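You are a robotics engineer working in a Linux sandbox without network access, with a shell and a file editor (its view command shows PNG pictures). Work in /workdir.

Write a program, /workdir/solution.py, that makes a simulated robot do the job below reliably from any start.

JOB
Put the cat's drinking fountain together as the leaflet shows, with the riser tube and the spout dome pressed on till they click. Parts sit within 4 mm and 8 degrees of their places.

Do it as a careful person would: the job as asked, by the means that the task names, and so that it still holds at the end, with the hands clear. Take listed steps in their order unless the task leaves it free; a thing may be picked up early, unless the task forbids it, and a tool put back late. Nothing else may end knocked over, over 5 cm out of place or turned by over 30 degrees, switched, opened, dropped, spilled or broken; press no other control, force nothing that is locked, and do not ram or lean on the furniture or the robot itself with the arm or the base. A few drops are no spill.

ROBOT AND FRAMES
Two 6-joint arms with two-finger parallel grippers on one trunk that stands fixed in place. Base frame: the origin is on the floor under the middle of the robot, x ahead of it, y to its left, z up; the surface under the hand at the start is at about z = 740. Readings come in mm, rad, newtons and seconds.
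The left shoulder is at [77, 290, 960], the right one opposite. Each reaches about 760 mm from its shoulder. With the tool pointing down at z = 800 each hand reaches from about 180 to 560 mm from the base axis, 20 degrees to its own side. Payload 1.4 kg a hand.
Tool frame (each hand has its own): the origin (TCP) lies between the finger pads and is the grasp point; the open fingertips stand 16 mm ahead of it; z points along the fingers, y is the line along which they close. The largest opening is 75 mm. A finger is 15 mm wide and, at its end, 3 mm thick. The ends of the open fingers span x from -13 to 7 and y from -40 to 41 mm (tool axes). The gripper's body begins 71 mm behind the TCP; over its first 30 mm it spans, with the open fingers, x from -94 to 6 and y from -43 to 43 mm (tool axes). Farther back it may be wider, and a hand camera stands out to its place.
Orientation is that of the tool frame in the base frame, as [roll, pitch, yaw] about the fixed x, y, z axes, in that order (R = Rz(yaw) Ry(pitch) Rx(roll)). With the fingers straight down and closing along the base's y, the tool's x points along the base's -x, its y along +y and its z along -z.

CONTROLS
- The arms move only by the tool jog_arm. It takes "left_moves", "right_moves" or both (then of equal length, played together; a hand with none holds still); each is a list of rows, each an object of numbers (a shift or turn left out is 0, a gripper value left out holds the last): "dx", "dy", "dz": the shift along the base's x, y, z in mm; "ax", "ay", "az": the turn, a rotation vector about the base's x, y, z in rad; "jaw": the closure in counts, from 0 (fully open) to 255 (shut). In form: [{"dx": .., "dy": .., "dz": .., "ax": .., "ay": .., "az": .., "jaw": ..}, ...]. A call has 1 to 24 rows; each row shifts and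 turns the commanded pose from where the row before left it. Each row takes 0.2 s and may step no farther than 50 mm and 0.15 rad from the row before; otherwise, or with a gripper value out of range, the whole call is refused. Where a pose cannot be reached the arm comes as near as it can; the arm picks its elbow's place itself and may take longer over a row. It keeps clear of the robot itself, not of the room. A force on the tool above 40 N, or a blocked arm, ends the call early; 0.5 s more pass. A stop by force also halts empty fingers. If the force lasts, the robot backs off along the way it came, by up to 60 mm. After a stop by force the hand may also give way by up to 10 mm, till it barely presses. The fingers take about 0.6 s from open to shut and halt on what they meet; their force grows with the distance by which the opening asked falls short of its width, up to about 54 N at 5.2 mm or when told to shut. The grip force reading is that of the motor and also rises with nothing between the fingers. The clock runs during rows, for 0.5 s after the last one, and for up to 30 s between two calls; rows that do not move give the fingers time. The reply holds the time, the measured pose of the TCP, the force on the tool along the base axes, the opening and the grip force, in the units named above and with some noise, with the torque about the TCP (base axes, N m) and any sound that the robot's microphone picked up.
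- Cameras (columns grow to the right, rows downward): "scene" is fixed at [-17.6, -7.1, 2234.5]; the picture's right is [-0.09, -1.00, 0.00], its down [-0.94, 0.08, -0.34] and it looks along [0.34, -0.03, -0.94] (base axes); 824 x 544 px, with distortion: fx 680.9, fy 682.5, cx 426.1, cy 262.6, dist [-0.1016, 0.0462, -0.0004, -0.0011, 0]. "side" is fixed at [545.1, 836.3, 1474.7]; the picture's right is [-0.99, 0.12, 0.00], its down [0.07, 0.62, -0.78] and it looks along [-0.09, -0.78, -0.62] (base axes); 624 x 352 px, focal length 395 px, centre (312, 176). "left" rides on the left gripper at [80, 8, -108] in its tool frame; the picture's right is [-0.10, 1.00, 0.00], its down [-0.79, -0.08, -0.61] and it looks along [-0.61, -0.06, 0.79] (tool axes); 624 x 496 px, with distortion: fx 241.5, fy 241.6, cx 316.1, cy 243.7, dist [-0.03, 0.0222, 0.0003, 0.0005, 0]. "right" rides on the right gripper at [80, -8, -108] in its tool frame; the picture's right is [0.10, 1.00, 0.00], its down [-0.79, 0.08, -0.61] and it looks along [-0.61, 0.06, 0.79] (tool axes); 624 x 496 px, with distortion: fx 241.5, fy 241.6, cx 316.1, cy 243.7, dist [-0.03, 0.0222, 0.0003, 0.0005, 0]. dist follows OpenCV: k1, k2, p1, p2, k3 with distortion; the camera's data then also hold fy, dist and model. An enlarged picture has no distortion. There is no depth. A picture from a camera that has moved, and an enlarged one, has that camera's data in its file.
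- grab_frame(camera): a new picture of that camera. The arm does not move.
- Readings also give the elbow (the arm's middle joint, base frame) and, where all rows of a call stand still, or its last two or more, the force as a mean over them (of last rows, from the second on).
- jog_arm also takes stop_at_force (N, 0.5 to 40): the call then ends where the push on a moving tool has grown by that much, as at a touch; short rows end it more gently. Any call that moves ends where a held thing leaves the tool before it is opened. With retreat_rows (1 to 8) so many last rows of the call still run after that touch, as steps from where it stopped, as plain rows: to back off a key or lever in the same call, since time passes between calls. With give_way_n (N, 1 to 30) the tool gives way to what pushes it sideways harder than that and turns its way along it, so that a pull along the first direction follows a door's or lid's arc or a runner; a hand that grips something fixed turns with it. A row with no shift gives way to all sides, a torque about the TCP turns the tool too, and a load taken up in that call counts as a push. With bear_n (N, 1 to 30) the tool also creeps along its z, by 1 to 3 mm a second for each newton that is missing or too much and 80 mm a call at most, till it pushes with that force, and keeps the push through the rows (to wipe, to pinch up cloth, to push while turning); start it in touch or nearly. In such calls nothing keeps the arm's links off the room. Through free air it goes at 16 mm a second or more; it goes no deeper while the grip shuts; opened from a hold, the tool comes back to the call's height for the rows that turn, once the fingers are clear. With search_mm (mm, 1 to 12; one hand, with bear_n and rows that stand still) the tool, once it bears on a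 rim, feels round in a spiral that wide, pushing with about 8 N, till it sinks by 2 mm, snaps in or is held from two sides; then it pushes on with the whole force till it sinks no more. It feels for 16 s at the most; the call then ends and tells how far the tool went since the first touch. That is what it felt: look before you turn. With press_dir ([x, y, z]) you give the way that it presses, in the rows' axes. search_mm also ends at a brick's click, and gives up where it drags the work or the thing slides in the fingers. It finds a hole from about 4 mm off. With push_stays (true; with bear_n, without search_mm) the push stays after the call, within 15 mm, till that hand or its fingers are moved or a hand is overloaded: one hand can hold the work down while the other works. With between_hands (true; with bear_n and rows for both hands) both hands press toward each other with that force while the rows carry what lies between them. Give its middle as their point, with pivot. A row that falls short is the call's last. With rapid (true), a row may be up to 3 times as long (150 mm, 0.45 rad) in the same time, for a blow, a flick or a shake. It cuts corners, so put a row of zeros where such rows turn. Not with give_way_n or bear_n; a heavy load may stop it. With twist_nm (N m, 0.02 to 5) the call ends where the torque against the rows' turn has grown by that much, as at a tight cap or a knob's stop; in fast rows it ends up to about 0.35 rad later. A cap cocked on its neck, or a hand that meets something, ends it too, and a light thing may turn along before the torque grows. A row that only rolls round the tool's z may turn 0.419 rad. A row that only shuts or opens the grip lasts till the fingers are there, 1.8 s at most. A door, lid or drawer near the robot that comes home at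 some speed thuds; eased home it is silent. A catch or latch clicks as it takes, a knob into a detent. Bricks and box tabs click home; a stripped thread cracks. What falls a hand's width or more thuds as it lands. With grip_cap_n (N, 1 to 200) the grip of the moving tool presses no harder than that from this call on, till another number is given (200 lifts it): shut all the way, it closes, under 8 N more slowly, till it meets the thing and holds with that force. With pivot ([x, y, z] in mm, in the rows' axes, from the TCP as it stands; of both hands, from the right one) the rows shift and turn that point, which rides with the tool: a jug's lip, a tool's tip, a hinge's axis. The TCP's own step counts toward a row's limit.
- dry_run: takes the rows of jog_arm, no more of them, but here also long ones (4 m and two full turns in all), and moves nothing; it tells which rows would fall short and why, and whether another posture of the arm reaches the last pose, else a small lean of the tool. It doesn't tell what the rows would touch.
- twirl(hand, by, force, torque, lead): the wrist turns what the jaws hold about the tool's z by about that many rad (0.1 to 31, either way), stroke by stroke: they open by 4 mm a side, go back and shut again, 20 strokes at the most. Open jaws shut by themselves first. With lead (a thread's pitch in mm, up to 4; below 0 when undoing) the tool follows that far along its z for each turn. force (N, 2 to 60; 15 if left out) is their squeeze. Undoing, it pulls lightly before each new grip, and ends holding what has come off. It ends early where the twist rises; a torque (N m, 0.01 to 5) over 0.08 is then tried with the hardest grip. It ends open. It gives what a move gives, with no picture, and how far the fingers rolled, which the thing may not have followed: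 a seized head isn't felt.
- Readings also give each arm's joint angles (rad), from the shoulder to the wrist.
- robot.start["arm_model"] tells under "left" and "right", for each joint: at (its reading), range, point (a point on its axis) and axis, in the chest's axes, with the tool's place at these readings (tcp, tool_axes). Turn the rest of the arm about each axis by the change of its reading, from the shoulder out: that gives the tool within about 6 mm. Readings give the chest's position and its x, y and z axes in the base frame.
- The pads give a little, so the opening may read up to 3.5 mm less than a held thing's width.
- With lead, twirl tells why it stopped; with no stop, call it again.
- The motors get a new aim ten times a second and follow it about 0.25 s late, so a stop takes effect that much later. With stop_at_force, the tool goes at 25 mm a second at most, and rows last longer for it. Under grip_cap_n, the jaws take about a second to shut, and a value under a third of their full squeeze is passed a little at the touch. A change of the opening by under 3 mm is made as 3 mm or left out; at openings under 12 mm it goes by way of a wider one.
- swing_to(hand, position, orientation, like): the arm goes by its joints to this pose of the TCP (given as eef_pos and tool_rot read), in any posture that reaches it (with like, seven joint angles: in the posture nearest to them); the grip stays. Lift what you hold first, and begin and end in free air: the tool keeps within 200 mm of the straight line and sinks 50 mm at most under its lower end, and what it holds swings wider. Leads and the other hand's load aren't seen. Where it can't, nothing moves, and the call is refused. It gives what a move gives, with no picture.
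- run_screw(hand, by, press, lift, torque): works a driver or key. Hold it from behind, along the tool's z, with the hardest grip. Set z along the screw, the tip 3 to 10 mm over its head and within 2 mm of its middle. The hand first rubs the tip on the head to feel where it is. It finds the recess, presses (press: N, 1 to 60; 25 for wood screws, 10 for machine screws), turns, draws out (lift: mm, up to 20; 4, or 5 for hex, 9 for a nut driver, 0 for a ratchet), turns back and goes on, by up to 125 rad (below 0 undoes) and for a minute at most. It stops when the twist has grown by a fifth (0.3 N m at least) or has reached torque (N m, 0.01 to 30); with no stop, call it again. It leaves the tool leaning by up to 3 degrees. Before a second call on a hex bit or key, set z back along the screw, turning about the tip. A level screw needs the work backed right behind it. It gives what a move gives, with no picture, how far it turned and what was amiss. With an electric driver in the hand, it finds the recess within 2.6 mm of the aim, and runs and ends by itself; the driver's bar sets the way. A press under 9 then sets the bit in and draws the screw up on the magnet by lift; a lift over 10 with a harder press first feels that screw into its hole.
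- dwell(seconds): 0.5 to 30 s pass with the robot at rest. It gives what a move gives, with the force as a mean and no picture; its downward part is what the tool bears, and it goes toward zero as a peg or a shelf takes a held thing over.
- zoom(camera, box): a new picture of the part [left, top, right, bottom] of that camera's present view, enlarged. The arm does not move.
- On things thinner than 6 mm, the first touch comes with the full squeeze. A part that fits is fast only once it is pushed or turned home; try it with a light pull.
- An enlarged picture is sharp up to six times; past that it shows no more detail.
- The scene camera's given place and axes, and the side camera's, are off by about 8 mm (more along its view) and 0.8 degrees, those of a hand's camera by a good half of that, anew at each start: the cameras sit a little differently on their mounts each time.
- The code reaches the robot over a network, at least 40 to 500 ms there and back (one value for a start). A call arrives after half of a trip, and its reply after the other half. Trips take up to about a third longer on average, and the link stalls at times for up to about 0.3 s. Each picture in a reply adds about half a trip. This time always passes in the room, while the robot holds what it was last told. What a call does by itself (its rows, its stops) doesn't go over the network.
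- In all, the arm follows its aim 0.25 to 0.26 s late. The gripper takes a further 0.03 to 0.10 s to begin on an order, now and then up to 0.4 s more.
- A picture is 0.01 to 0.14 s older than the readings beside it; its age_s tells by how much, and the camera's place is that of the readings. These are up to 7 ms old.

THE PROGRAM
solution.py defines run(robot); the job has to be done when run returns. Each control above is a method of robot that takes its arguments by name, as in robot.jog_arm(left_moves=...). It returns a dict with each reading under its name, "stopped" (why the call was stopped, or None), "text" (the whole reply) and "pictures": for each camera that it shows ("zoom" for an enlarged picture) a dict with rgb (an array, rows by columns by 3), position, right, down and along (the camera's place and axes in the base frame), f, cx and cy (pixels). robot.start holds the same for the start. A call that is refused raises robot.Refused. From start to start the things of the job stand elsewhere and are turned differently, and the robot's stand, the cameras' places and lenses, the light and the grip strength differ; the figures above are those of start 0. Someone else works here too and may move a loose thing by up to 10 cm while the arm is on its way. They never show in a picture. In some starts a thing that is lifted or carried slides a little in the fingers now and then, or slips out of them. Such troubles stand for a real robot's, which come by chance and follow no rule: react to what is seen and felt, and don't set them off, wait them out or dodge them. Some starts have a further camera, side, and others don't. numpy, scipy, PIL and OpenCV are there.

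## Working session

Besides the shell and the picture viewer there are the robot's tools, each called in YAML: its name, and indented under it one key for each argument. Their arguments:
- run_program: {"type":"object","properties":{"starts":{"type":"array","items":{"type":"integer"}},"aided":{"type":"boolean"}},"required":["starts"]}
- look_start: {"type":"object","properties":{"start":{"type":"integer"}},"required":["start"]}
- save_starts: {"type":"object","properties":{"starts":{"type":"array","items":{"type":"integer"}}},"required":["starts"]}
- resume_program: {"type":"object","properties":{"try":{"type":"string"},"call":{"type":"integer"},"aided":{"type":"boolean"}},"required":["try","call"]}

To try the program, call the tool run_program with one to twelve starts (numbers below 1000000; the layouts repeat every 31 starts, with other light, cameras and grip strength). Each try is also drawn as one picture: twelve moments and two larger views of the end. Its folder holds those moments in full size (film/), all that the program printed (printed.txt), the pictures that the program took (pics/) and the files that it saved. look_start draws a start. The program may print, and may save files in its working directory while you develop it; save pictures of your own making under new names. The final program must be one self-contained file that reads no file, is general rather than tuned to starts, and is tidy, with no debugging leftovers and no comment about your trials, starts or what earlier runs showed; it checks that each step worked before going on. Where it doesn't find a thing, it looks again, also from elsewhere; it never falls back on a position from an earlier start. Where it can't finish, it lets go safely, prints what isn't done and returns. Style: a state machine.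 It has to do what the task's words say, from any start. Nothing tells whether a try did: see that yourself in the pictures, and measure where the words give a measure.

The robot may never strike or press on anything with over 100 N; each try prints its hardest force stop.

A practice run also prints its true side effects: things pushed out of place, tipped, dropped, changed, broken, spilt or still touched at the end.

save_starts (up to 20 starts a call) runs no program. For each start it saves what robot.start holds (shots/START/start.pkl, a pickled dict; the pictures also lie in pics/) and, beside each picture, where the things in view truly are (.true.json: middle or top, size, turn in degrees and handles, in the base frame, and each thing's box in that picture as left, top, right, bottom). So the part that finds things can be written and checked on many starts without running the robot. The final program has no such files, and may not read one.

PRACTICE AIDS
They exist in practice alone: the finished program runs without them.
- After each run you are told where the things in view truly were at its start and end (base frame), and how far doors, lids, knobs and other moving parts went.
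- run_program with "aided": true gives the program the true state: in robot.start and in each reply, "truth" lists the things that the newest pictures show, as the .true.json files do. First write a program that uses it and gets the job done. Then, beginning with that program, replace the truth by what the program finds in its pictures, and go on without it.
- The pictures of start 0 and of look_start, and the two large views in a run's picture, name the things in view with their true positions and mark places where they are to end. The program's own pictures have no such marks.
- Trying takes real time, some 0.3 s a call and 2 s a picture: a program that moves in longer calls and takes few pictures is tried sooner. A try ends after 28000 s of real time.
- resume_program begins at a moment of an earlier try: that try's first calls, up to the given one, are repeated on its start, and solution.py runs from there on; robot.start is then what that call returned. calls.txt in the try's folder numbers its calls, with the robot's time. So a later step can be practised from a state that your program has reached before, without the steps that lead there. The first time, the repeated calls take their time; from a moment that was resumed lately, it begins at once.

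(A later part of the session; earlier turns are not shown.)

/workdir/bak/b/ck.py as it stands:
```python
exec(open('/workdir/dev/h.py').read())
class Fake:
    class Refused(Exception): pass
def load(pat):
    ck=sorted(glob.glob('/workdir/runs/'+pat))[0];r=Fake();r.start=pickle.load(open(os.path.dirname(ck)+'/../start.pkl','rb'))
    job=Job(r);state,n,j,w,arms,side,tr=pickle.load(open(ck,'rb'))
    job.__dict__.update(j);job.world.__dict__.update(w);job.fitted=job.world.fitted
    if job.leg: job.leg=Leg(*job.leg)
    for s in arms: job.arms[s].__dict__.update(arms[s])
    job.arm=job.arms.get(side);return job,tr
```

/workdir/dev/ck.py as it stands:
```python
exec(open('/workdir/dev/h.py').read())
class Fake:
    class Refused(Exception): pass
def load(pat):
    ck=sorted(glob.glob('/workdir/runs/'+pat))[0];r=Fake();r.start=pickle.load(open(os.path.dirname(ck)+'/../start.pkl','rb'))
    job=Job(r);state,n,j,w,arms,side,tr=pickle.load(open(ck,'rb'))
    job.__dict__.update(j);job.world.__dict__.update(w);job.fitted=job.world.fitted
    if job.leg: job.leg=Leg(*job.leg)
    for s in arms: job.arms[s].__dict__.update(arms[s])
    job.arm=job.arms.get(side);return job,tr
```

```bash
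cd /workdir; cat /tmp/t11.py; echo ------; cat /tmp/t21.py; echo -----; cat /tmp/t22.py; cat dev/lost.py
```

```text
exec(open('/workdir/dev/lost.py').read())
import time
C=cases();ims=[]
for i in map(int,sys.argv[2:]):
    c=C[i];job,s,view,tr=setup(c);name=c['name'];line='%d %s %s %s true tilt %s |'%(i,c['run'][4:],c['source'],name,tr['tilt']);F=[];w=job.world
    for rests in(RESTS[name]+FALLS[name],leanings(name)):
        t0=time.time();R=list(s.identify(name,view,c['spot'],rests));F+=R
        if R:
            r=max(R,key=lambda f:f.rank)
            co=apply(r.pose,SHAPES[name].corners);line+=' %.2f/%.0f lean %.0f d%s %.0fs;'%(r.worth,r.rank,deg(lean_of(r.pose)),((co.min(0)+co.max(0))/2-tr['centre']).round().astype(int),time.time()-t0)
        if any(f.worth>.66 for f in F): break
    best=max(F,key=lambda f:f.rank)
    if sys.argv[1]=='p' and best.worth>.45 and name!='tank':
        w.put(name,None,best.pose,best.cov);t0=time.time()
        for th in(False,True):
            leg=Planner(w,name,thorough=th).route(w.pose('tank')@PLACES[name])
            if leg: break
        line+=' ROUTE %s %.0fs'%(leg and (th,leg.side,leg.final,'tool lean %.0f'%(180-deg(lean_of(best.pose@leg.take)))),time.time()-t0)
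    print(line,flush=True)
    im=Image.fromarray(overlay(view,[(SHAPES[name],best.pose)]) if best else view.rgb);im.save('/tmp/c%d.png'%i)
------
import glob,re,collections,numpy as np
D=collections.defaultdict(list);F=collections.defaultdict(list);seen=set()
for run in sorted(glob.glob('/workdir/runs/02[8-9]_*')+glob.glob('/workdir/runs/03[03]_*'),reverse=True):
    st=run.split('_')[-1];L=open(run+'/log.txt').read().split('\n')
    if st in seen or not L[0].startswith('== #0 '): continue
    seen.add(st);tr={}
    for l in L:
        m=re.match(r'  KNOW (\w+) true c=\[(.*?)\]',l)
        if m and m[1] not in tr: tr[m[1]]=np.array(m[2].split(','),float)
    for l in L:
        if ' choose ' in l: break
        m=re.match(r'  #(\d+) IDENT (\w+) (\w+) spot \[(.*?)\] worth (\S+) \[(.*?)\]',l)
        if m and m[3] in tr:
            p=np.array(m[6].split(),float);ok=np.linalg.norm(p[:2]-tr[m[3]][:2])<35
            (D if ok else F)[m[3]].append((float(m[5]),st[5:],int(m[1])))
for k in D: print(k,'true lowest',sorted(D[k])[:5],'median',np.median([x[0] for x in D[k]]),'\n    false highest',sorted(F[k])[::-1][:5])
-----
exec(open('/workdir/dev/lost.py').read())
import time
C=[c for c in cases('03[34]_*') if c['name']=='pump'];done=set()
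for i,c in enumerate(C):
    if (c['run'],c['n']) in done or c['k']>1: continue
    done.add((c['run'],c['n']))
    job,s,view,tr=setup(c);name=c['name']
    R=list(s.identify(name,view,c['spot'],RESTS[name]+FALLS[name]));R.sort(key=lambda f:-f.rank)
    out=[];got=set()
    for r in R:
        key=round(deg(lean_of(r.pose))/15)
        if key not in got: got.add(key);out.append('%.2f/%.0f=%.2f lean %.0f yaw %.0f'%(r.worth,r.rank,r.rank,deg(lean_of(r.pose)),deg(yaw_of(r.pose))))
    print(i,c['run'][4:],c['n'],'true tilt',tr['tilt'],tr['yaw'],'|',' ; '.join(out[:3]),flush=True)
    up=[r for r in R if lean_of(r.pose)<.2]
    Image.fromarray(overlay(view,[(SHAPES[name],up[0].pose)]) if up and len(sys.argv)>1 else view.rgb).save('/tmp/c%d.png'%i)
exec(open('/workdir/dev/ck.py').read())
import re
def cases(pat='02[7-9]_*'):
    out=[]
    for run in sorted(glob.glob('/workdir/runs/'+pat)):
        seen=False;ev=0;k=0
        cks=sorted(glob.glob(run+'/ck/*.pkl'))
        for l in open(run+'/log.txt'):
            if l.startswith('== #') and ' recover ' in l: seen=True;ev=int(l.split()[1][1:]);k=0
            m=re.match(r'  #(\d+) IDENT (\w+) (\w+) spot \[(.*?)\] worth (\S+)(.*)',l)
            if m and seen:
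                n=int(m[1]);ck=[c for c in cks if int(os.path.basename(c)[:4])<n and 'survey' in c][-1];k+=1
                out.append(dict(run=os.path.basename(run),n=n,source=m[2],name=m[3],spot=np.array(m[4].split(),float),worth=float(m[5]),ck=ck,ev=ev,k=k,old=m[6]))
    return out
def setup(c):
    job,tr=load(c['ck'].split('runs/')[1]);w=job.world;run='/workdir/runs/'+c['run']
    pics=sorted(glob.glob(run+'/pics/*zoom.png'),key=lambda g:int(os.path.basename(g).split('_')[0]))
    k=sum(1 for l in open(run+'/calls.txt') if 'zoom' in l and int(l.split()[0])<=c['n'])-1;f=pics[k]
    def pic(f): return dict(json.load(open(f[:-3]+'json')),rgb=np.array(Image.open(f).convert('RGB')))
    p=pic(f);src=c['source']
    J=[(json.load(open(pics[i][:-3]+'json')),i) for i in range(max(k-25,0),k)]
    wide=pics[-min((round(j['f'],-1),-i) for j,i in J if norm(np.subtract(j['position'],p['position']))<2)[1]]
    if src=='scene':
        for a in w.arms.values(): a.q=None;a.set_reading(shift(PARKS[0][0],a.sign*PARKS[0][1],PARKS[0][2])@pointing(a.sign*PARKS[0][3]))
    queue=[pic(wide),p]
    w.robot.zoom=lambda **k:{'pictures':{'zoom':queue.pop(0) if len(queue)>1 else queue[0]}}
    if src!='scene':
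        a=w.arms[src];a.opening=75;a.set_reading(camera_pose(p)@inv(a.mount))
    w.forget(c['name'])
    s=Search(w,src);view=w.view(src,c['spot'][None],10)
    return job,s,view,tr.get(c['name'])
```

```bash
cd /workdir; export OMP_NUM_THREADS=1; (timeout 550 python /tmp/t11.py p 141 266 368 587 > /tmp/r1.txt 2>&1 &) ; timeout 550 python /tmp/t11.py p 683 736 741; sleep 20; cat /tmp/r1.txt
```

```text
683 start5 scene deck true tilt 51 | 0.27/3 lean 1 d[  1 -21  54] 2s; 0.50/3 lean 51 d[ -7 -17 -29] 33s; ROUTE (False, 'left', np.False_, 'tool lean 63') 1s
736 start7 left cover true tilt 162 | 0.36/2 lean 11 d[-5  1 -4] 4s; 0.60/3 lean 163 d[-6  0 -2] 18s; ROUTE (True, 'left', np.False_, 'tool lean 39') 3s
741 start7 left cover true tilt 180 | 0.86/5 lean 180 d[-7  0  0] 5s; ROUTE (True, 'left', np.False_, 'tool lean 35') 4s
141 start0 left riser true tilt 11 | 0.36/2 lean 90 d[-5 13  2] 1s; 0.74/3 lean 10 d[-5 14 -2] 3s; ROUTE (False, 'left', np.True_, 'tool lean 24') 0s
266 start12 left riser true tilt 37 | 0.31/2 lean 93 d[ 1 -6 -1] 1s; 0.68/3 lean 37 d[ 2 -4 -2] 3s; ROUTE (False, 'left', np.True_, 'tool lean 13') 0s
368 start13 scene filter true tilt 19 | 0.84/6 lean 18 d[ 2 15 -6] 1s; ROUTE (False, 'left', np.False_, 'tool lean 41') 1s
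587 start17 right foam true tilt 180 | 0.46/2 lean 90 d[ 6  5 -4] 2s; 0.63/2 lean 79 d[ 5  5 -2] 11s; ROUTE None 2s
```

```bash
cd /workdir; cat dev/p8_find.py
```

```text
# ---------------------------------------------------------------- finding things

# Colours against the table's: log red / green, log blue / green, log brightness; then their spreads.
# Things are sought in this order.
COLOURS = {
    'cover': (-1.0, 0.33, 0.0, 0.3, 0.15, 0.7), 'foam': (-0.08, -0.65, 0.2, 0.12, 0.25, 0.7),
    'dome': (-0.66, 0.68, -0.05, 0.2, 0.17, 0.7), 'riser': (-0.6, 0.65, -0.2, 0.2, 0.17, 0.7),
    'tank': (-0.23, 0.33, 0.35, 0.07, 0.11, 0.6), 'deck': (-0.31, 0.41, 0.33, 0.06, 0.09, 0.35),
    'plate': (-0.22, 0.31, 0.06, 0.06, 0.09, 0.3), 'filter': (-0.24, 0.37, 0.1, 0.09, 0.13, 0.9),
    'stand': (-0.26, 0.41, 0.14, 0.07, 0.1, 0.35), 'pump': (-0.23, 0.37, -0.7, 0.1, 0.14, 0.5),
}
COLOURFUL = ('cover', 'foam', 'dome', 'riser')
WOOD = (0, 0, 0, 0.12, 0.17, 0.8)
CELL = 4.0
AREA = np.stack(np.meshgrid(np.arange(160, 960, CELL), np.arange(-640, 720, CELL), indexing='ij'), -1)

Finding = collections.namedtuple('Finding', 'worth rank pose cov view')


def free_doubt(name, pose, mm, degrees):
    """A covariance of a thing's pose. A round thing's turn about its axis is nothing to learn."""
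    cov = spread(mm, degrees)
    across = np.eye(3) - 0.999 * (name in ROUND_PARTS) * np.outer(pose[:3, 2], pose[:3, 2])
    cov[3:, 3:] = across @ cov[3:, 3:] @ across
    return cov


def standing_doubt(name, pose, mm, degrees):
    """The covariance of a thing that rests on the table."""
    if name in ROUND_PARTS and lean_of(pose) < 0.1:
        return free_doubt(name, pose, (mm, mm, 4), 0.5)
    tilt = 2 if name == 'dome' else 0.3
    return free_doubt(name, pose, (mm, mm, 0.5), (tilt, tilt, degrees))


def colours_of(view):
    logs = np.log(view.level(0) + 4)
    return np.dstack([logs[..., 0] - logs[..., 1], logs[..., 2] - logs[..., 1], logs.mean(2)])


def silhouette(view, faces):
    """A mask of the pixels that these triangles cover."""
    mask = np.zeros(view.rgb.shape[:2], np.uint8)
    faces = faces[apply(inv(view.pose), faces)[..., 2].min(1) > 20]
    for corners in view.project(faces).round().astype(np.int32):
        cv2.fillConvexPoly(mask, corners, 1)
    return mask > 0


def grown(mask, pixels):
    return cv2.dilate(mask.astype(np.uint8), np.ones((2 * pixels + 1,) * 2)) > 0


def area_at(z):
    return np.dstack([AREA, np.full(AREA.shape[:2], z)])


def settled(view, shape, rest, pose, level):
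    """The pose that looks like the given one and rests on that level."""
    middle = shape.corners.mean(0)
    standing = flat(0, 0, level, yaw_of(pose @ inv(rest))) @ rest
    there = view.on_level(view.project(apply(pose, middle)), apply(standing, middle)[2])
    return shift(*there - apply(standing, middle)) @ standing


def nearest_rest(name, pose):
    """By what angle a pose is tipped from the nearest way in which the thing rests on a level, and that way."""
    rest = max(RESTS[name] + FALLS[name], key=lambda rest: rest[2, :3] @ pose[2, :3])
    return np.arccos(min(rest[2, :3] @ pose[2, :3], 1)), rest


def largest_first(names):
    return sorted(names, key=lambda name: -SHAPES[name].length.sum())


class Search:
    """One picture of the table, in which things are sought by colour and then by outline."""

    def __init__(self, world, source):
        self.world, self.source, self.camera = world, source, source + ' camera'
        self.view = world.view(source, area_at(TABLE)[::20, ::20].reshape(-1, 3), 0)
        for name in largest_first(world.things()):
            if source in SIDES and name not in FIXTURES:
                world.measure(name, source, self.view)
        self.view.pose = world.pose(self.camera)
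        pixels = self.view.project(area_at(TABLE)[25:115:2, 60:270:2]).reshape(-1, 2)
        columns, rows = pixels[self.view.contains(pixels)].astype(int).T
        colours = colours_of(self.view)
        colours = colours[rows, columns] if len(rows) > 200 else colours.reshape(-1, 3)
        warmth = colours[:, 0] - colours[:, 1]
        warm = np.percentile(warmth, 85)
        self.table = np.median(colours[warmth >= warm - 0.25 * abs(warm)], 0)

    def likeness(self, view, colour):
        mean, width = np.split(np.float32(colour), 2)
        return np.exp(-0.5 * (((colours_of(view) - self.table - mean) / width) ** 2).sum(2))

    def looks_like(self, view, name):
        """How well each pixel's colour suits a thing, or one that is in it."""
        return np.max([self.likeness(view, COLOURS[member]) for member in (name, *self.world.contents(name))], 0)

    def covered(self, names, with_robot):
        """A mask of the pixels that these things take up."""
        faces = [apply(self.world.pose(name), SHAPES[name].faces) for name in names]
        faces += [TRUNK, *(arm.faces() for arm in self.world.arms.values())] * with_robot
        return grown(silhouette(self.view, np.concatenate([np.zeros((0, 3, 3)), *faces])), 3)

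    def find_leaflet(self):
        """The leaflet is as pale as the wall: it is put where it covers most print and least else."""
        world, view = self.world, self.view
        is_open, is_wood = ~self.covered(world.things(), True), self.likeness(view, WOOD) > 0.5
        ink = cv2.morphologyEx(colours_of(view)[..., 2], cv2.MORPH_BLACKHAT, np.ones((5, 5))) > 0.07
        is_print = cv2.blur(np.float32(ink & is_open & ~grown(is_wood, 2)), (21, 21)) > 0.03
        evidence = np.float32(is_open * np.where(is_print & ~is_wood, 1, -1))
        across, up = np.meshgrid(np.linspace(-227, 227, 14), np.linspace(-17, 317, 11))
        on_face = ((np.abs(across) < 210) & (np.abs(up - 150) < 150)).ravel()
        points = apply(LEAFLET_FACE, np.c_[across.ravel(), 0 * up.ravel(), up.ravel()])
        poses = np.array([flat(x, y, TABLE, rad(yaw)) for x in range(640, 960, 12) for y in range(-400, 500, 12)
                          for yaw in range(-110, -69, 5)])
        pixels = view.project(carried(poses, points)).astype(np.float32)
        seen = cv2.remap(evidence, pixels[..., 0], pixels[..., 1], cv2.INTER_LINEAR)
        face = seen[:, on_face].mean(1)
        best = (face - 0.7 * seen[:, ~on_face].mean(1)).argmax()
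        if face[best] > 0.55:
            world.put('leaflet', None, poses[best], standing_doubt('leaflet', poses[best], 20, 6))
            world.measure('leaflet', self.source, view)
            self.drop_prints()
        return face[best] > 0.55

    def drop_prints(self):
        """Drops the things that turn out to be mere pictures on the leaflet."""
        world = self.world
        paper = apply(world.pose('leaflet'), SHAPES['leaflet'].faces)
        for name in set(world.contents(None)) - {'leaflet'}:
            if hidden(paper, self.view.eye, world.pose(name)[None, :3, 3], 5)[0]:
                del world.local[name]

    def spots(self, name):
        """The points over the table where a patch of the thing's colour and size shows best."""
        world, view, size = self.world, self.view, np.ptp(SHAPES[name].corners, axis=0)
        is_plain, is_lost = name not in COLOURFUL, name in world.last_seen
        like, wood = self.looks_like(view, name), self.likeness(view, WOOD)
        alike = [other for other in world.things()
                 if other in (*COLOURFUL, 'leaflet') or is_plain and not (is_lost and other == 'tank')]
        like[self.covered(alike, is_plain)] = 0
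        points = area_at(TABLE + size[2] / 2)
        pixels = view.project(points).astype(np.float32)
        like, wood = (cv2.remap(image, pixels[..., 0], pixels[..., 1], cv2.INTER_LINEAR) for image in (like, wood))
        inner, outer = (int(side / CELL) | 1 for side in (0.8 * size[:2].min(), norm(size[:2]) + 0.7 * size[2] + 20))
        score = cv2.blur(like, (inner, inner)) - cv2.blur(like, (outer, outer))
        if is_lost:
            score *= 1 / (1 + (norm(AREA - world.last_seen[name][:2, 3]) / 200) ** 2)
        else:
            score *= np.minimum(cv2.blur(wood, (outer, outer)) / 0.4, 1)
        crests = np.argwhere(score >= cv2.dilate(score, np.ones((inner + 4, inner + 4))))
        crests = crests[np.argsort(-score[tuple(crests.T)])[:4]]
        spots = [points[i, j] for i, j in crests if score[i, j] > max(0.3 * score.max(), 0.03)]
        if is_lost and is_plain:
            beneath = apply(world.last_seen[name], SHAPES[name].corners).mean(0)
            beneath[2] = TABLE + (70 if len(self.levels(name, beneath)) > 1 else size[2] / 2)
            if view.contains(view.project(beneath)):
                spots.insert(1, beneath)
        return spots

    def levels(self, name, spot):
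        """The heights on which a thing may lie that shows at this spot: a lost one may be in the tank."""
        world, levels = self.world, [TABLE]
        if name in world.last_seen and 'tank' in world.local:
            for height in (40, 80):
                there = self.view.on_level(self.view.project(spot), TABLE + height + 20)
                if np.abs(apply(inv(world.pose('tank')), there)[:2]).max() < 110:
                    levels.append(TABLE + height)
        return levels

    def trials(self, name, shape, view, spot, screen, rests):
        """The (rest, level, pose) in which the thing's outline suits the view best near a spot."""
        found, size = [], np.ptp(shape.corners, axis=0).max()
        reach = 14 + 0.14 * size + 30 * (name in self.world.last_seen)
        for rest, level in itertools.product(rests, self.levels(name, spot)):
            there = view.on_level(view.project(spot), level + apply(rest, shape.corners)[:, 2].max() / 2)
            yaws = range(0, 360 // symmetry(name, rest), 9 if len(rests) < 20 or size > 100 else 15)
            turns = [best for yaw in yaws
                     for best in slide(view, shape, flat(*there[:2], level, rad(yaw)) @ rest, reach, screen)]
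            found += [(score, rest, level, pose) for k, (score, pose) in enumerate(turns)
                      if score >= max(turns[k - 1][0], turns[(k + 1) % len(turns)][0])]
        return [item[1:] for item in sorted(found, key=lambda item: -item[0])[:min(4 + 4 * len(rests), 40)]]

    def identify(self, name, view, spot, rests):
        """Findings of a thing near a spot, in these ways to rest, however it is turned."""
        world, shape, last = self.world, self.world.whole(name), self.world.last_seen.get(name)
        screen = world.screen(name, spot + 1.6 * (shape.corners - shape.corners.mean(0)), view)
        like, wood = self.looks_like(view, name), self.likeness(view, WOOD)
        backdrop = wood if name not in COLOURFUL and last is None else 1 - like
        below = Relief([(SHAPES[other], world.pose(other)) for other in world.things() if other != 'riser'])
        for rest, level, pose in self.trials(name, shape, view, spot, screen, rests):
            tight, loose = free_doubt(name, pose, 8, (2, 2, 6)), free_doubt(name, pose, 15, 12)
            prior = settled(view, shape, rest, pose, level)
            fit = refine(view, shape, prior, tight if nearest_rest(name, rest)[0] < 0.01 else loose, screen)
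            if last is not None:
                prior = shift(*view.on_level(view.project(fit.pose[:3, 3]), prior[2, 3]) - fit.pose[:3, 3]) @ fit.pose
                fit = max(fit, refine(view, shape, fit.pose, loose, screen, prior), key=lambda fit: fit.match)
            inside = silhouette(view, apply(fit.pose, shape.faces))
            round_it = grown(inside, 7) & ~grown(inside, 2)
            signs = [fit.share / 0.6, like[inside].sum() / (0.3 * inside.sum() + 1),
                     (wood[inside] < 0.5).sum() / (0.9 * inside.sum() + 1),
                     backdrop[round_it].sum() / (0.35 * round_it.sum() + 1)]
            rank = fit.length ** 0.3
            if last is not None:
                points, is_askew = apply(fit.pose, shape.points), nearest_rest(name, fit.pose)[0] > rad(10)
                signs += [max(1.1 - below.misfit(points) / 70, 0.5), 0.6 if is_askew and below.is_bare(points) else 1]
                tipped = np.arccos(np.clip(last[2, :3] @ fit.pose[2, :3], -1, 1))
                rank *= (1 - 0.12 * is_askew) * (1 - 0.04 * tipped - 0.02 * norm(between(last, fit.pose)[3:]))
            if last is not None and name in COLOURFUL:
                signs.append((like[inside] > 0.05).sum() / (0.9 * fit.share * inside.sum() + 1))
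            worth = fit.match * np.minimum(signs, 1).prod()
            yield Finding(worth, worth * rank, *self.estimate(name, view, fit.pose, below), view)

    def estimate(self, name, view, seen, below):
        """A thing's pose and its doubt: on the table if it seems to rest there, else as it was seen."""
        is_lost = name in self.world.last_seen
        pose = settled(view, self.world.whole(name), nearest_rest(name, seen)[1], seen, TABLE)
        off, footprint = between(pose, seen), apply(pose, SHAPES[name].corners) * (1, 1, 0) + (0, 0, TABLE)
        if is_lost and (norm(off[:3]) > 15 or norm(off[3:]) > rad(7) or below.needed_lift(footprint, 0) > 2):
            return seen, free_doubt(name, seen, 25, 10)
        return pose, standing_doubt(name, pose, 30, 10)

    def findings(self, name):
        """Findings in enlarged pictures of the likeliest spots, till there is a convincing one."""
        world, found, last = self.world, [], self.world.last_seen.get(name)
        for spot in self.spots(name):
            if self.source == 'scene' and any(norm(spot[:2] - place) < 45 for place in world.refuted[name]):
                continue
            ray = [self.view.on_level(self.view.project(spot), z + 20) for z in self.levels(name, spot)]
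            margin = 0.55 * norm(np.ptp(SHAPES[name].corners, axis=0)) + (25 if last is None else 35)
            view = world.view(self.source, np.array(ray), margin)
            stages = [RESTS[name]] if last is None else [RESTS[name] + FALLS[name]]
            if last is not None and norm(spot[:2] - last[:2, 3]) < 200:
                stages.append(leanings(name))
            for rests in stages:
                found += self.identify(name, view, spot, rests)
                if any(finding.worth > 0.66 for finding in found):
                    return found
        return found

    def is_in_place(self, name):
        """Whether a lost tray has slid down the riser into its place, where it shows only faintly."""
        world = self.world
        if name not in world.last_seen or 'tank' not in world.local or list(PLACES)[len(world.fitted)] != name:
            return False
        world.put(name, 'tank', PLACES[name], spread(0.6, 0.4))
        world.fitted.append(name)
        fit = world.look(self.source, ['tank', name], [name])[name]
        if fit.share < 0.3 or not fit.is_good:
            del world.local[world.fitted.pop()]
        return name in world.fitted

    def find(self, name):
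        """Seeks a thing, and enters it if it is there. Of two good fits, the one that explains more wins."""
        world = self.world
        self.view.pose = world.pose(self.camera)
        if name == 'leaflet':
            return self.find_leaflet()
        if name in RIMS and self.source in SIDES and self.is_in_place(name):
            return True
        found = [finding for finding in self.findings(name) if finding.worth > 0.45]
        if not found:
            return False
        best = max(found, key=lambda finding: finding.rank)
        world.put(name, None, best.pose, best.cov)
        if name not in (*ROUND_PARTS, 'stand') and not world.contents(name):
            world.votes[name] = 0.03 * np.eye(4 // SYMMETRY[name])[0]
        for member in (name, *world.contents(name)):
            world.measure(member, self.source, best.view)
        return True
```

```bash
cd /workdir; cat dev/p9_job.py
```

```text
# ---------------------------------------------------------------- the job

WEIGHTS = {'tank': 2.4, 'deck': 0.7, 'plate': 0.7, 'pump': 0.6}
# Where the left hand waits (x, y, z, yaw), and where it goes if its arm hides something from there.
PARKS = ((235, 385, 1020, 0.5), (235, 135, 1020, -0.6))
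# Points, with the distances from which the hands look at them, that together show the whole table.
RASTER = [((800, y, 900), 500) for y in (150, -100)]
RASTER += [((x, y, TABLE), 330) for x in (350, 600) for y in (-130, 130, 400, -400)]
MOST_TRIES = 14
MOST_SETBACKS = 30


class Setback(Exception):
    """Something went otherwise than planned."""


class Job:
    """The state machine. Each state is a method that returns the name of the next state."""

    def __init__(self, robot):
        self.robot, self.world = robot, World(robot)
        self.arms, self.fitted, self.tries = self.world.arms, self.world.fitted, collections.Counter()
        self.sought, self.fresh, self.tank_is_set = [*COLOURS, 'leaflet'], [], False
        self.arm, self.name = self.arms['left'], 'tank'
        self.goal = self.leg = self.place = self.aimed = self.opening = None

    def run(self, state='prepare'):
        while state:
            try:
                state = getattr(self, state)()
            except (Setback, self.robot.Refused) as setback:
                print(f'{self.name}: {setback}')
                state = 'recover' if self.may_try('setbacks', MOST_SETBACKS) else 'finish'

    def may_try(self, what, most):
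        self.tries[what] += 1
        return self.tries[what] <= most

    # ------------------------------------------------------------ moves

    def guard(self, stopped):
        if stopped:
            raise Setback(stopped)

    def travel(self, arm, target, **options):
        """Takes a hand, with what it holds, round all things to a pose."""
        if not arm.aim_is_sure:
            arm.renew_aim()
        held = self.world.contents(arm.side)
        points = [hand_points(max(arm.opening, options.get('jaw', 0)))]
        points += [apply(self.world.local[name], bulk(SHAPES[name])) for name in held]
        path = Room(self.world, held).way(arm, target, np.concatenate(points))
        if path is None:
            raise Setback('no clear way')
        for name in held:
            self.world.loosen(name, spread(1, 1.2))
        self.guard(arm.follow(path, **options))

    def park(self, arms, place=PARKS[0]):
        for arm in arms:
            read = shift(place[0], arm.sign * place[1], place[2]) @ pointing(arm.sign * place[3])
            pose = arm.true_pose(inverse(arm.root, read))
            if norm(arm.miss(pose)[:3]) > 40:
                self.travel(arm, pose)

    def work_with(self, arm):
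        """Makes this the working arm, and gets the other one out of its way."""
        self.park(other for other in self.arms.values() if other is not arm)
        self.arm = arm

    def look_out(self, point, distance):
        """Brings a hand's camera to where it sees a point. Says whether it could."""
        arm, pose = lookout(self.world, np.array(point), distance)
        if arm:
            self.work_with(arm)
            self.travel(arm, pose, jaw=WIDEST)
            self.world.lookouts.append(apply(pose, arm.mount[:3, 3]))
        return arm is not None

    def rise(self, height):
        """Lifts the working hand straight up, as far as it reaches."""
        arm = self.arm
        targets = [shift(0, 0, height * k) @ arm.pose for k in (1, 0.8, 0.6, 0.4, 0.2)]
        self.guard(arm.move(next((pose for pose in targets if joint_room(arm.joints(pose)) > 0), targets[-1])))

    def touch_down(self, tool):
        """Goes to a pose, lowers the held part from there till it stands, and lets it go."""
        for depth in range(0, 300, 9):
            target = shift(0, 0, -depth) @ tool
            self.guard(self.arm.move(target, 6, free=False))
            if depth and self.arm.miss(target)[2] < -4.5:
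                break
        self.let_go()

    def let_go(self):
        self.arm.load = (0.0, np.zeros(3))
        self.arm.relax()
        self.arm.send([], jaw=min(max(self.arm.width, self.arm.opening) + OPEN_TO_LEAVE, WIDEST), rest=2)
        self.world.shapes[self.name] = SHAPES[self.name]

    def has_room(self, tool, opening):
        """Whether the working hand reaches that pose and touches nothing there but the part."""
        clearance = Room(self.world, [self.name]).clearance(apply(tool, hand_points(opening)))
        return clearance >= 0 and joint_room(self.arm.joints(tool)) > 0.02

    # ------------------------------------------------------------ the part at hand

    @property
    def is_held(self):
        return self.name in self.world.things() and self.world.parent[self.name] in SIDES

    def tool_for(self, pose, above=0.0):
        return shift(0, 0, above) @ pose @ inv(self.world.local[self.name])

    def seat(self):
        """Where the part belongs in the tank."""
        return self.world.pose('tank') @ self.place

    def guided_seat(self):
        """The seat, shifted to where the nozzle or the riser that guides the part truly stands."""
        world, seat = self.world, self.seat()
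        if self.name == 'riser':
            axis = (apply(world.pose('pump'), (0, 8, 40)) + apply(world.pose('cover'), (0, 21.25, 40))) / 2
        elif self.name in (*RIMS, 'dome'):
            axis = apply(world.pose('riser'), (0, 0, 85))
        else:
            return seat
        return shift(*(axis - apply(seat, guide(self.name)))[:2]) @ seat

    def height(self):
        """How high the part's highest lower corner stands above its place."""
        corners = apply(self.world.pose(self.name), underside(SHAPES[self.name].corners, 999))
        return apply(inv(self.seat()), corners)[:, 2].max()

    def is_seated(self):
        pose = inv(self.seat()) @ self.world.pose(self.name)
        spin = wrap(yaw_of(pose), 2 * np.pi / SYMMETRY[self.name])
        return norm(pose[:2, 3]) < 3 and self.height() < 3.5 and max(abs(spin), lean_of(pose)) < rad(5)

    def rest_in_seat(self):
        seat = self.seat() @ turn('z', yaw_of(inv(self.seat()) @ self.world.pose(self.name)))
        self.world.settle(self.name, seat, spread((1, 1, 0.4), (0.5, 0.5, 2)))

    def has_passed(self, seat, height, wriggle=0.0):
        """Whether the part is past an edge at that height over its seat, if need be after a wriggle so wide."""
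        self.look_at_work()
        passed = self.height() < height - min(3.5, 0.45 * height)
        if passed or not wriggle:
            return passed
        self.guard(self.arm.wriggle(self.tool_for(seat(), height - 9), wriggle, rad(2.5)))
        return self.has_passed(seat, height)

    def pass_level(self, seat, height, wriggle=0.0):
        """Lowers the part, level, past an edge at that height over its seat. Says whether it passed."""
        for _ in range(2):
            self.guard(self.arm.move(self.tool_for(seat(), height + 7), 7, free=False))
            self.look_at_work()
        self.guard(self.arm.trace([self.tool_for(seat(), height + above) for above in (2, -12)], 4))
        return self.has_passed(seat, height, wriggle)

    def slanted_tool(self, *slant):
        spin = inv(PLACES[self.name]) @ self.place
        return self.tool_for(self.guided_seat() @ inv(spin) @ slanted(self.name, *slant) @ spin)

    def slants(self):
        """The corners, each with a share of the slant, that leave the hand most room."""
        room, points = Room(self.world, enclosed(self.name)), hand_points(self.arm.opening)
        found = []
        for corner, share in itertools.product(ENTRIES[self.name].corners, (1, 0.6, 0.3)):
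            tools = np.array([self.slanted_tool(corner, share, aside, -4) for aside in (1, -0.3)])
            cramped = (max(4 - room.clearance(carried(tools, points)).min(), 0) / 3) ** 2
            strained = np.maximum(1 - joint_room(self.arm.joints(tools)).min() / 0.06, 0) * 3
            found.append((cramped + strained + 1.5 * (1 - share), corner, share))
        found.sort(key=lambda item: item[0])
        return [(corner, share) for cost, corner, share in found[:3] if cost < found[0][0] + 0.55]

    # ------------------------------------------------------------ looks

    def is_gone(self, name, fit, framed):
        """Whether a fit shows that a thing is no longer where it was."""
        if name == self.name:
            return name not in self.fitted and fit.share > 0.35 and fit.match < (0.22 if self.is_held else 0.3)
        if name == 'tank' and name in framed:
            return fit.share > 0.12 and fit.match < (0.46 if fit.share > 0.25 else 0.37)
        return name not in self.fitted and fit.share > 0.6 and fit.match < 0.2 and self.may_try(('alarm', name), 2)

    def look(self, margin=5.0, others=(), framed=()):
        """Looks at the part, and at others as far as they show, with the working hand's camera.
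        Says whether the part was seen well."""
        world = self.world
        if self.is_held:
            world.loosen(self.name, spread(0.2, 0.3))
        fits = world.look(self.arm.side, [*others, self.name], [self.name, *framed], margin)
        gone = [name for name, fit in fits.items() if self.is_gone(name, fit, framed)]
        for name in gone:
            if world.parent[name] not in SIDES:
                world.forget(name)
        if gone:
            raise Setback('not where expected: ' + ', '.join(gone))
        return fits[self.name].is_good

    def look_at_work(self, margin=3):
        self.world.loosen('tank', spread((1, 1, 0), (0, 0, 0.6)))
        return self.look(margin, ['tank', *(name for name in self.fitted if name != self.name)], ['tank'])

    def look_around(self):
        return self.look(90, [name for name in self.world.things() if name not in ('leaflet', self.name)])

    def missing(self):
        return [name for name in self.sought if name not in self.world.local]

    def vantages(self):
        """Brings the arms into one posture after another, and names the camera to search with."""
        lost = [self.world.last_seen[name] for name in self.missing() if name in self.world.last_seen]
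        for pose in lost:
            if self.is_held or self.look_out((*pose[:2, 3], TABLE + 20), 300):
                yield self.arm.side
        for place in PARKS:
            self.park(self.arms.values(), place)
            yield 'scene'
        for point, distance in RASTER:
            if not self.is_held and self.look_out(point, distance):
                yield self.arm.side

    # ------------------------------------------------------------ states: finding and planning

    def prepare(self):
        """Finds how each hand's camera sits."""
        for side, arm in self.arms.items():
            for opening in (WIDEST, 30):
                arm.send([], jaw=opening, rest=3)
                self.world.calibrate(side)
        return 'survey'

    def survey(self):
        """Seeks the things whose places are unknown, from one vantage after another."""
        for source in self.vantages() if self.missing() else ():
            search = Search(self.world, source)
            self.fresh += [name for name in self.missing() if search.find(name)]
            if not self.missing():
                break
        self.sought = [name for name in self.sought if name in self.world.local or name not in FIXTURES]
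        return 'inspect'

    def inspect(self):
        """Has a hand's camera make sure of the newly found things, the largest first."""
        world = self.world
        self.fresh = largest_first(set(self.fresh) & set(world.things()) - {'leaflet', *self.fitted})
        if self.is_held or not self.fresh:
            world.mark_table()
            return 'choose'
        first = self.fresh.pop(0)
        middle = world.corners([first]).mean(0)
        if self.look_out(middle, 290):
            for name in [first] + [name for name in self.fresh if norm(world.pose(name)[:3, 3] - middle) < 200]:
                fit = world.look(self.arm.side, [name], [name], 10)[name]
                if name != first and fit.share > 0.7 and fit.is_good:
                    self.fresh.remove(name)
                if name == first and fit.share > 0.5 and fit.match < 0.3 and self.may_try(('refuted', name), 3):
                    (world.forget if self.tries[name] else world.refute)(name)
                    return 'survey'
        return 'inspect'

    def choose(self):
        """Picks the next part, or first the tank if the parts go in better with it standing elsewhere."""
        left, known = [name for name in PLACES if name not in self.fitted], self.world.things()
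        if not left:
            return 'finish'
        if 'tank' not in known or left[0] not in known:
            return 'finish' if not self.may_try('search', 6) else 'put_away' if self.is_held else 'survey'
        if not self.is_held:
            self.goal = None if self.tank_is_set else best_tank_pose(self.world, [n for n in left if n in known])
            self.tank_is_set = self.goal is None
            self.name = left[0] if self.tank_is_set else 'tank'
        return 'plan'

    def plan(self):
        """Finds the next leg of the part's route."""
        world, name = self.world, self.name
        goal = self.goal if name == 'tank' else world.pose('tank') @ PLACES[name]
        routes = (Planner(world, name, thorough=thorough).route(goal) for thorough in (False, True))
        leg = next(filter(None, routes), None) if self.may_try(name, MOST_TRIES) else None
        if leg is None:
            print(f'{name}: no route')
            self.tank_is_set = name == 'tank' or 'plate' in self.fitted
            if not self.is_held and (name in world.last_seen or name != 'tank' and self.tries['routes']):
                world.forget(name)
            return 'finish' if not self.may_try('routes', 4) else 'put_away' if self.is_held else 'choose'
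        self.leg = leg
        self.place = inv(world.pose('tank')) @ (leg.target if leg.final else goal)
        self.work_with(self.arms[leg.side])
        return 'carry' if self.is_held else 'approach'

    # ------------------------------------------------------------ states: moving a part

    def approach(self):
        """Brings the open hand over the part, and sees whether all stands as planned."""
        world, arm, name, leg = self.world, self.arm, self.name, self.leg
        opening = min(leg.width + OPEN_TO_TAKE, WIDEST)
        self.aimed = world.pose(name) @ leg.take
        above = world.corners([name])[:, 2].max() + TIP - self.aimed[2, 3]
        self.travel(arm, shift(0, 0, above + 35) @ self.aimed, jaw=opening)
        if self.look_around() and name not in ('tank', *ROUND_PARTS) and self.is_seated():
            return 'accept'
        tool = world.pose(name) @ leg.take
        if norm(between(self.aimed, tool) / (1, 1, 1, 0.01, 0.01, 0.01)) > 35 or not self.has_room(tool, opening):
            return 'plan'
        self.guard(arm.move(shift(0, 0, above + 8) @ tool, 8))
        return 'take'

    def take(self):
        world, arm, name, leg = self.world, self.arm, self.name, self.leg
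        if not self.look() and np.trace(world.relative(name, arm.side)[1][:3, :3]) > 4.5 ** 2:
            raise Setback('hidden from the hand')
        self.guard(arm.reach(world.pose(name) @ leg.take, 8))
        if arm.miss(world.pose(name) @ leg.take)[2] < -4:
            raise Setback('the fingers met something')
        self.look()
        arm.width = leg.width
        self.guard(arm.relax(jaw=0, rest=5))
        if name in SQUASH and abs(arm.opening / leg.width - SQUASH[name]) < 0.22:
            squeeze = (arm.opening + 0.7) / leg.width - 1
            world.shapes[name] = SHAPES[name].squashed(1 + np.abs(leg.grip[:3, 1]) * squeeze)
        elif name in SQUASH or abs(arm.opening - leg.width + 1) > 4.5 or arm.opening < 1:
            raise Setback('the grip is wrong')
        local = inv(arm.pose) @ world.pose(name) @ leg.take @ inv(leg.grip)
        world.put(name, arm.side, shift(0, inv(leg.grip)[1, 3] - local[1, 3]) @ local, spread((1.5, 1, 1), 1.5))
        arm.load = WEIGHTS.get(name, 0.0), apply(world.local[name], SHAPES[name].corners.mean(0))
        self.opening, self.aimed, arm.snapped = arm.opening, None, False
        self.rise(35)
        self.look()
        return 'carry'

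    def carry(self):
        if self.name == 'tank' or not self.leg.final:
            self.travel(self.arm, self.tool_for(self.leg.target, 25))
            return 'set_down'
        self.aimed = self.tool_for(self.seat())
        self.travel(self.arm, self.tool_for(self.guided_seat(), hover(self.name)))
        self.look_at_work(20)
        if not self.has_room(self.tool_for(self.seat(), 4), self.arm.opening):
            raise Setback('no room for the hand')
        return 'line_up' if self.name in PAST_PUMP else 'fit'

    def set_down(self):
        world, name = self.world, self.name
        self.look_around()
        self.touch_down(self.tool_for(self.leg.target))
        world.hand_over(name, None, spread((1.5, 1.5, 2), 2))
        world.settle(name, self.leg.target, spread((999, 999, 0.3), (0.2, 0.2, 999)))
        self.tank_is_set |= self.leg.final
        self.rise(50)
        self.look_around()
        return 'choose' if self.leg.final else 'plan'

    # ------------------------------------------------------------ states: fitting a part

    def line_up(self):
        """Takes foam or cover down past the pump's top."""
        def seat():
            return shift(*self.world.pose('tank')[:3, 1] * PAST_PUMP[self.name]) @ self.seat()

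        if any(self.pass_level(seat, PUMP_TOP) for _ in range(3)):
            return 'fit'
        raise Setback('does not pass the pump')

    def fit(self):
        """Brings the part into its opening."""
        arm, entry = self.arm, ENTRIES[self.name]
        arm.snapped = False
        for corner, share in itertools.islice(itertools.cycle(self.slants()), 6):
            self.guard(arm.move(self.slanted_tool(corner, share, 1, 7), 8))
            self.look_at_work()
            self.guard(arm.reach(self.slanted_tool(corner, share, 1, 4), 5, self.world.local[self.name][:3, 3]))
            stops = [(share, 1, -4.5), (share, -1.2, -5.5), (0.3 * share, -1.3, -9), (0, 0, -13)]
            self.guard(arm.trace([self.slanted_tool(corner, *stop) for stop in stops], 3.5))
            if self.has_passed(self.guided_seat, entry.height, 4.5):
                return 'press' if self.name in ROUND_PARTS else 'thread' if self.name in RIMS else 'settle'
            self.guard(arm.move(self.tool_for(self.guided_seat(), entry.height + 10), 8, free=False))
            self.world.loosen(self.name, spread(0.7, 2))
        raise Setback('does not go in')

    def thread(self):
        """Slides a tray down the riser and past the tank's rim."""
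        if any(self.pass_level(self.seat, RIMS[self.name], wriggle) for wriggle in (2.5, 3.5, 2.5, 4.5)):
            return 'settle'
        raise Setback('does not pass the rim')

    def settle(self):
        self.guard(self.arm.move(self.tool_for(self.seat(), -6), 5, free=False))
        return 'release'

    def press(self):
        """Presses riser or dome on till it clicks. A part that has caught on a rim is stirred off it."""
        arm = self.arm
        for _ in range(2):
            if self.height() > 4.5:
                self.guard(arm.wriggle(self.tool_for(self.guided_seat(), -5), 4, 0))
            if not arm.snapped:
                self.guard(arm.press(self.world.local[self.name][:3, 3]))
            if arm.snapped:
                return 'release'
            self.look_at_work()
        raise Setback('no click')

    def release(self):
        world, name = self.world, self.name
        is_home = name in ROUND_PARTS or self.is_seated()
        self.let_go()
        world.hand_over(name, 'tank', free_doubt(name, world.local[name], 1.2, 1.5))
        self.aimed = None
        if is_home:
            self.rest_in_seat()
        if is_home and name in (*ROUND_PARTS, *RIMS):
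            self.fitted.append(name)
        self.rise(max(TABLE + 135 - self.arm.pose[2, 3], 40))
        return 'check'

    def check(self):
        """Sees whether the part sits in its place; if not, it is taken again."""
        self.look_at_work()
        if self.name in self.fitted or self.is_seated():
            return 'accept'
        print(f'{self.name}: not seen in its place')
        return 'plan'

    def accept(self):
        world, name = self.world, self.name
        if world.parent[name] != 'tank':
            world.hand_over(name, 'tank', spread(0.1, 0.1))
        self.rest_in_seat()
        world.lookouts.clear()
        world.votes.pop(name, None)
        world.votes.pop('tank', None)
        if name not in self.fitted:
            self.fitted.append(name)
        return 'choose'

    # ------------------------------------------------------------ states: setbacks and the end

    def recover(self):
        """Gets the hand into free air, and finds out whether it still holds the part."""
        world, arm, name = self.world, self.arm, self.name
        if self.is_held and name in ROUND_PARTS and arm.snapped and 'tank' in world.local:
            return 'release'
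        if self.aimed is not None:
            world.failures.append((arm.side, self.aimed))
            self.aimed = None
        if self.is_held:
            arm.send([], rest=4)
            if arm.opening < 0.5 * self.opening:
                world.forget(name)
        if not self.is_held:
            if arm.is_shut and arm.width:
                self.let_go()
            self.fresh.append(name)
            self.rise(max(TABLE + 160 - arm.pose[2, 3], 10))
            return 'survey'
        self.rise(max(TABLE + (35 if name == 'tank' else 135) - world.corners([name])[:, 2].min(), 5))
        world.loosen(name, spread(5, 8))
        return 'survey' if world.look(arm.side, [name], [name])[name].is_good else 'put_away'

    def put_away(self):
        """Sets the held part down on a free spot of the table, to seek it there anew."""
        spot = Planner(self.world, self.name, thorough=True).nearest_spot()
        if spot is not None:
            with contextlib.suppress(Setback):
                self.travel(self.arm, self.tool_for(spot, 45))
        self.touch_down(self.arm.pose)
        self.world.forget(self.name)
        self.rise(120)
        return 'survey'

    def finish(self):
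        """Leaves the hands empty and clear, and tells what is not done."""
        if self.is_held:
            with contextlib.suppress(Setback, self.robot.Refused):
                self.put_away()
        for arm in self.arms.values():
            with contextlib.suppress(Setback, self.robot.Refused):
                self.park([arm])
        left = [name for name in PLACES if name not in self.fitted]
        print('Not fitted: ' + ', '.join(left) if left else 'The fountain is put together.')
        return None
```

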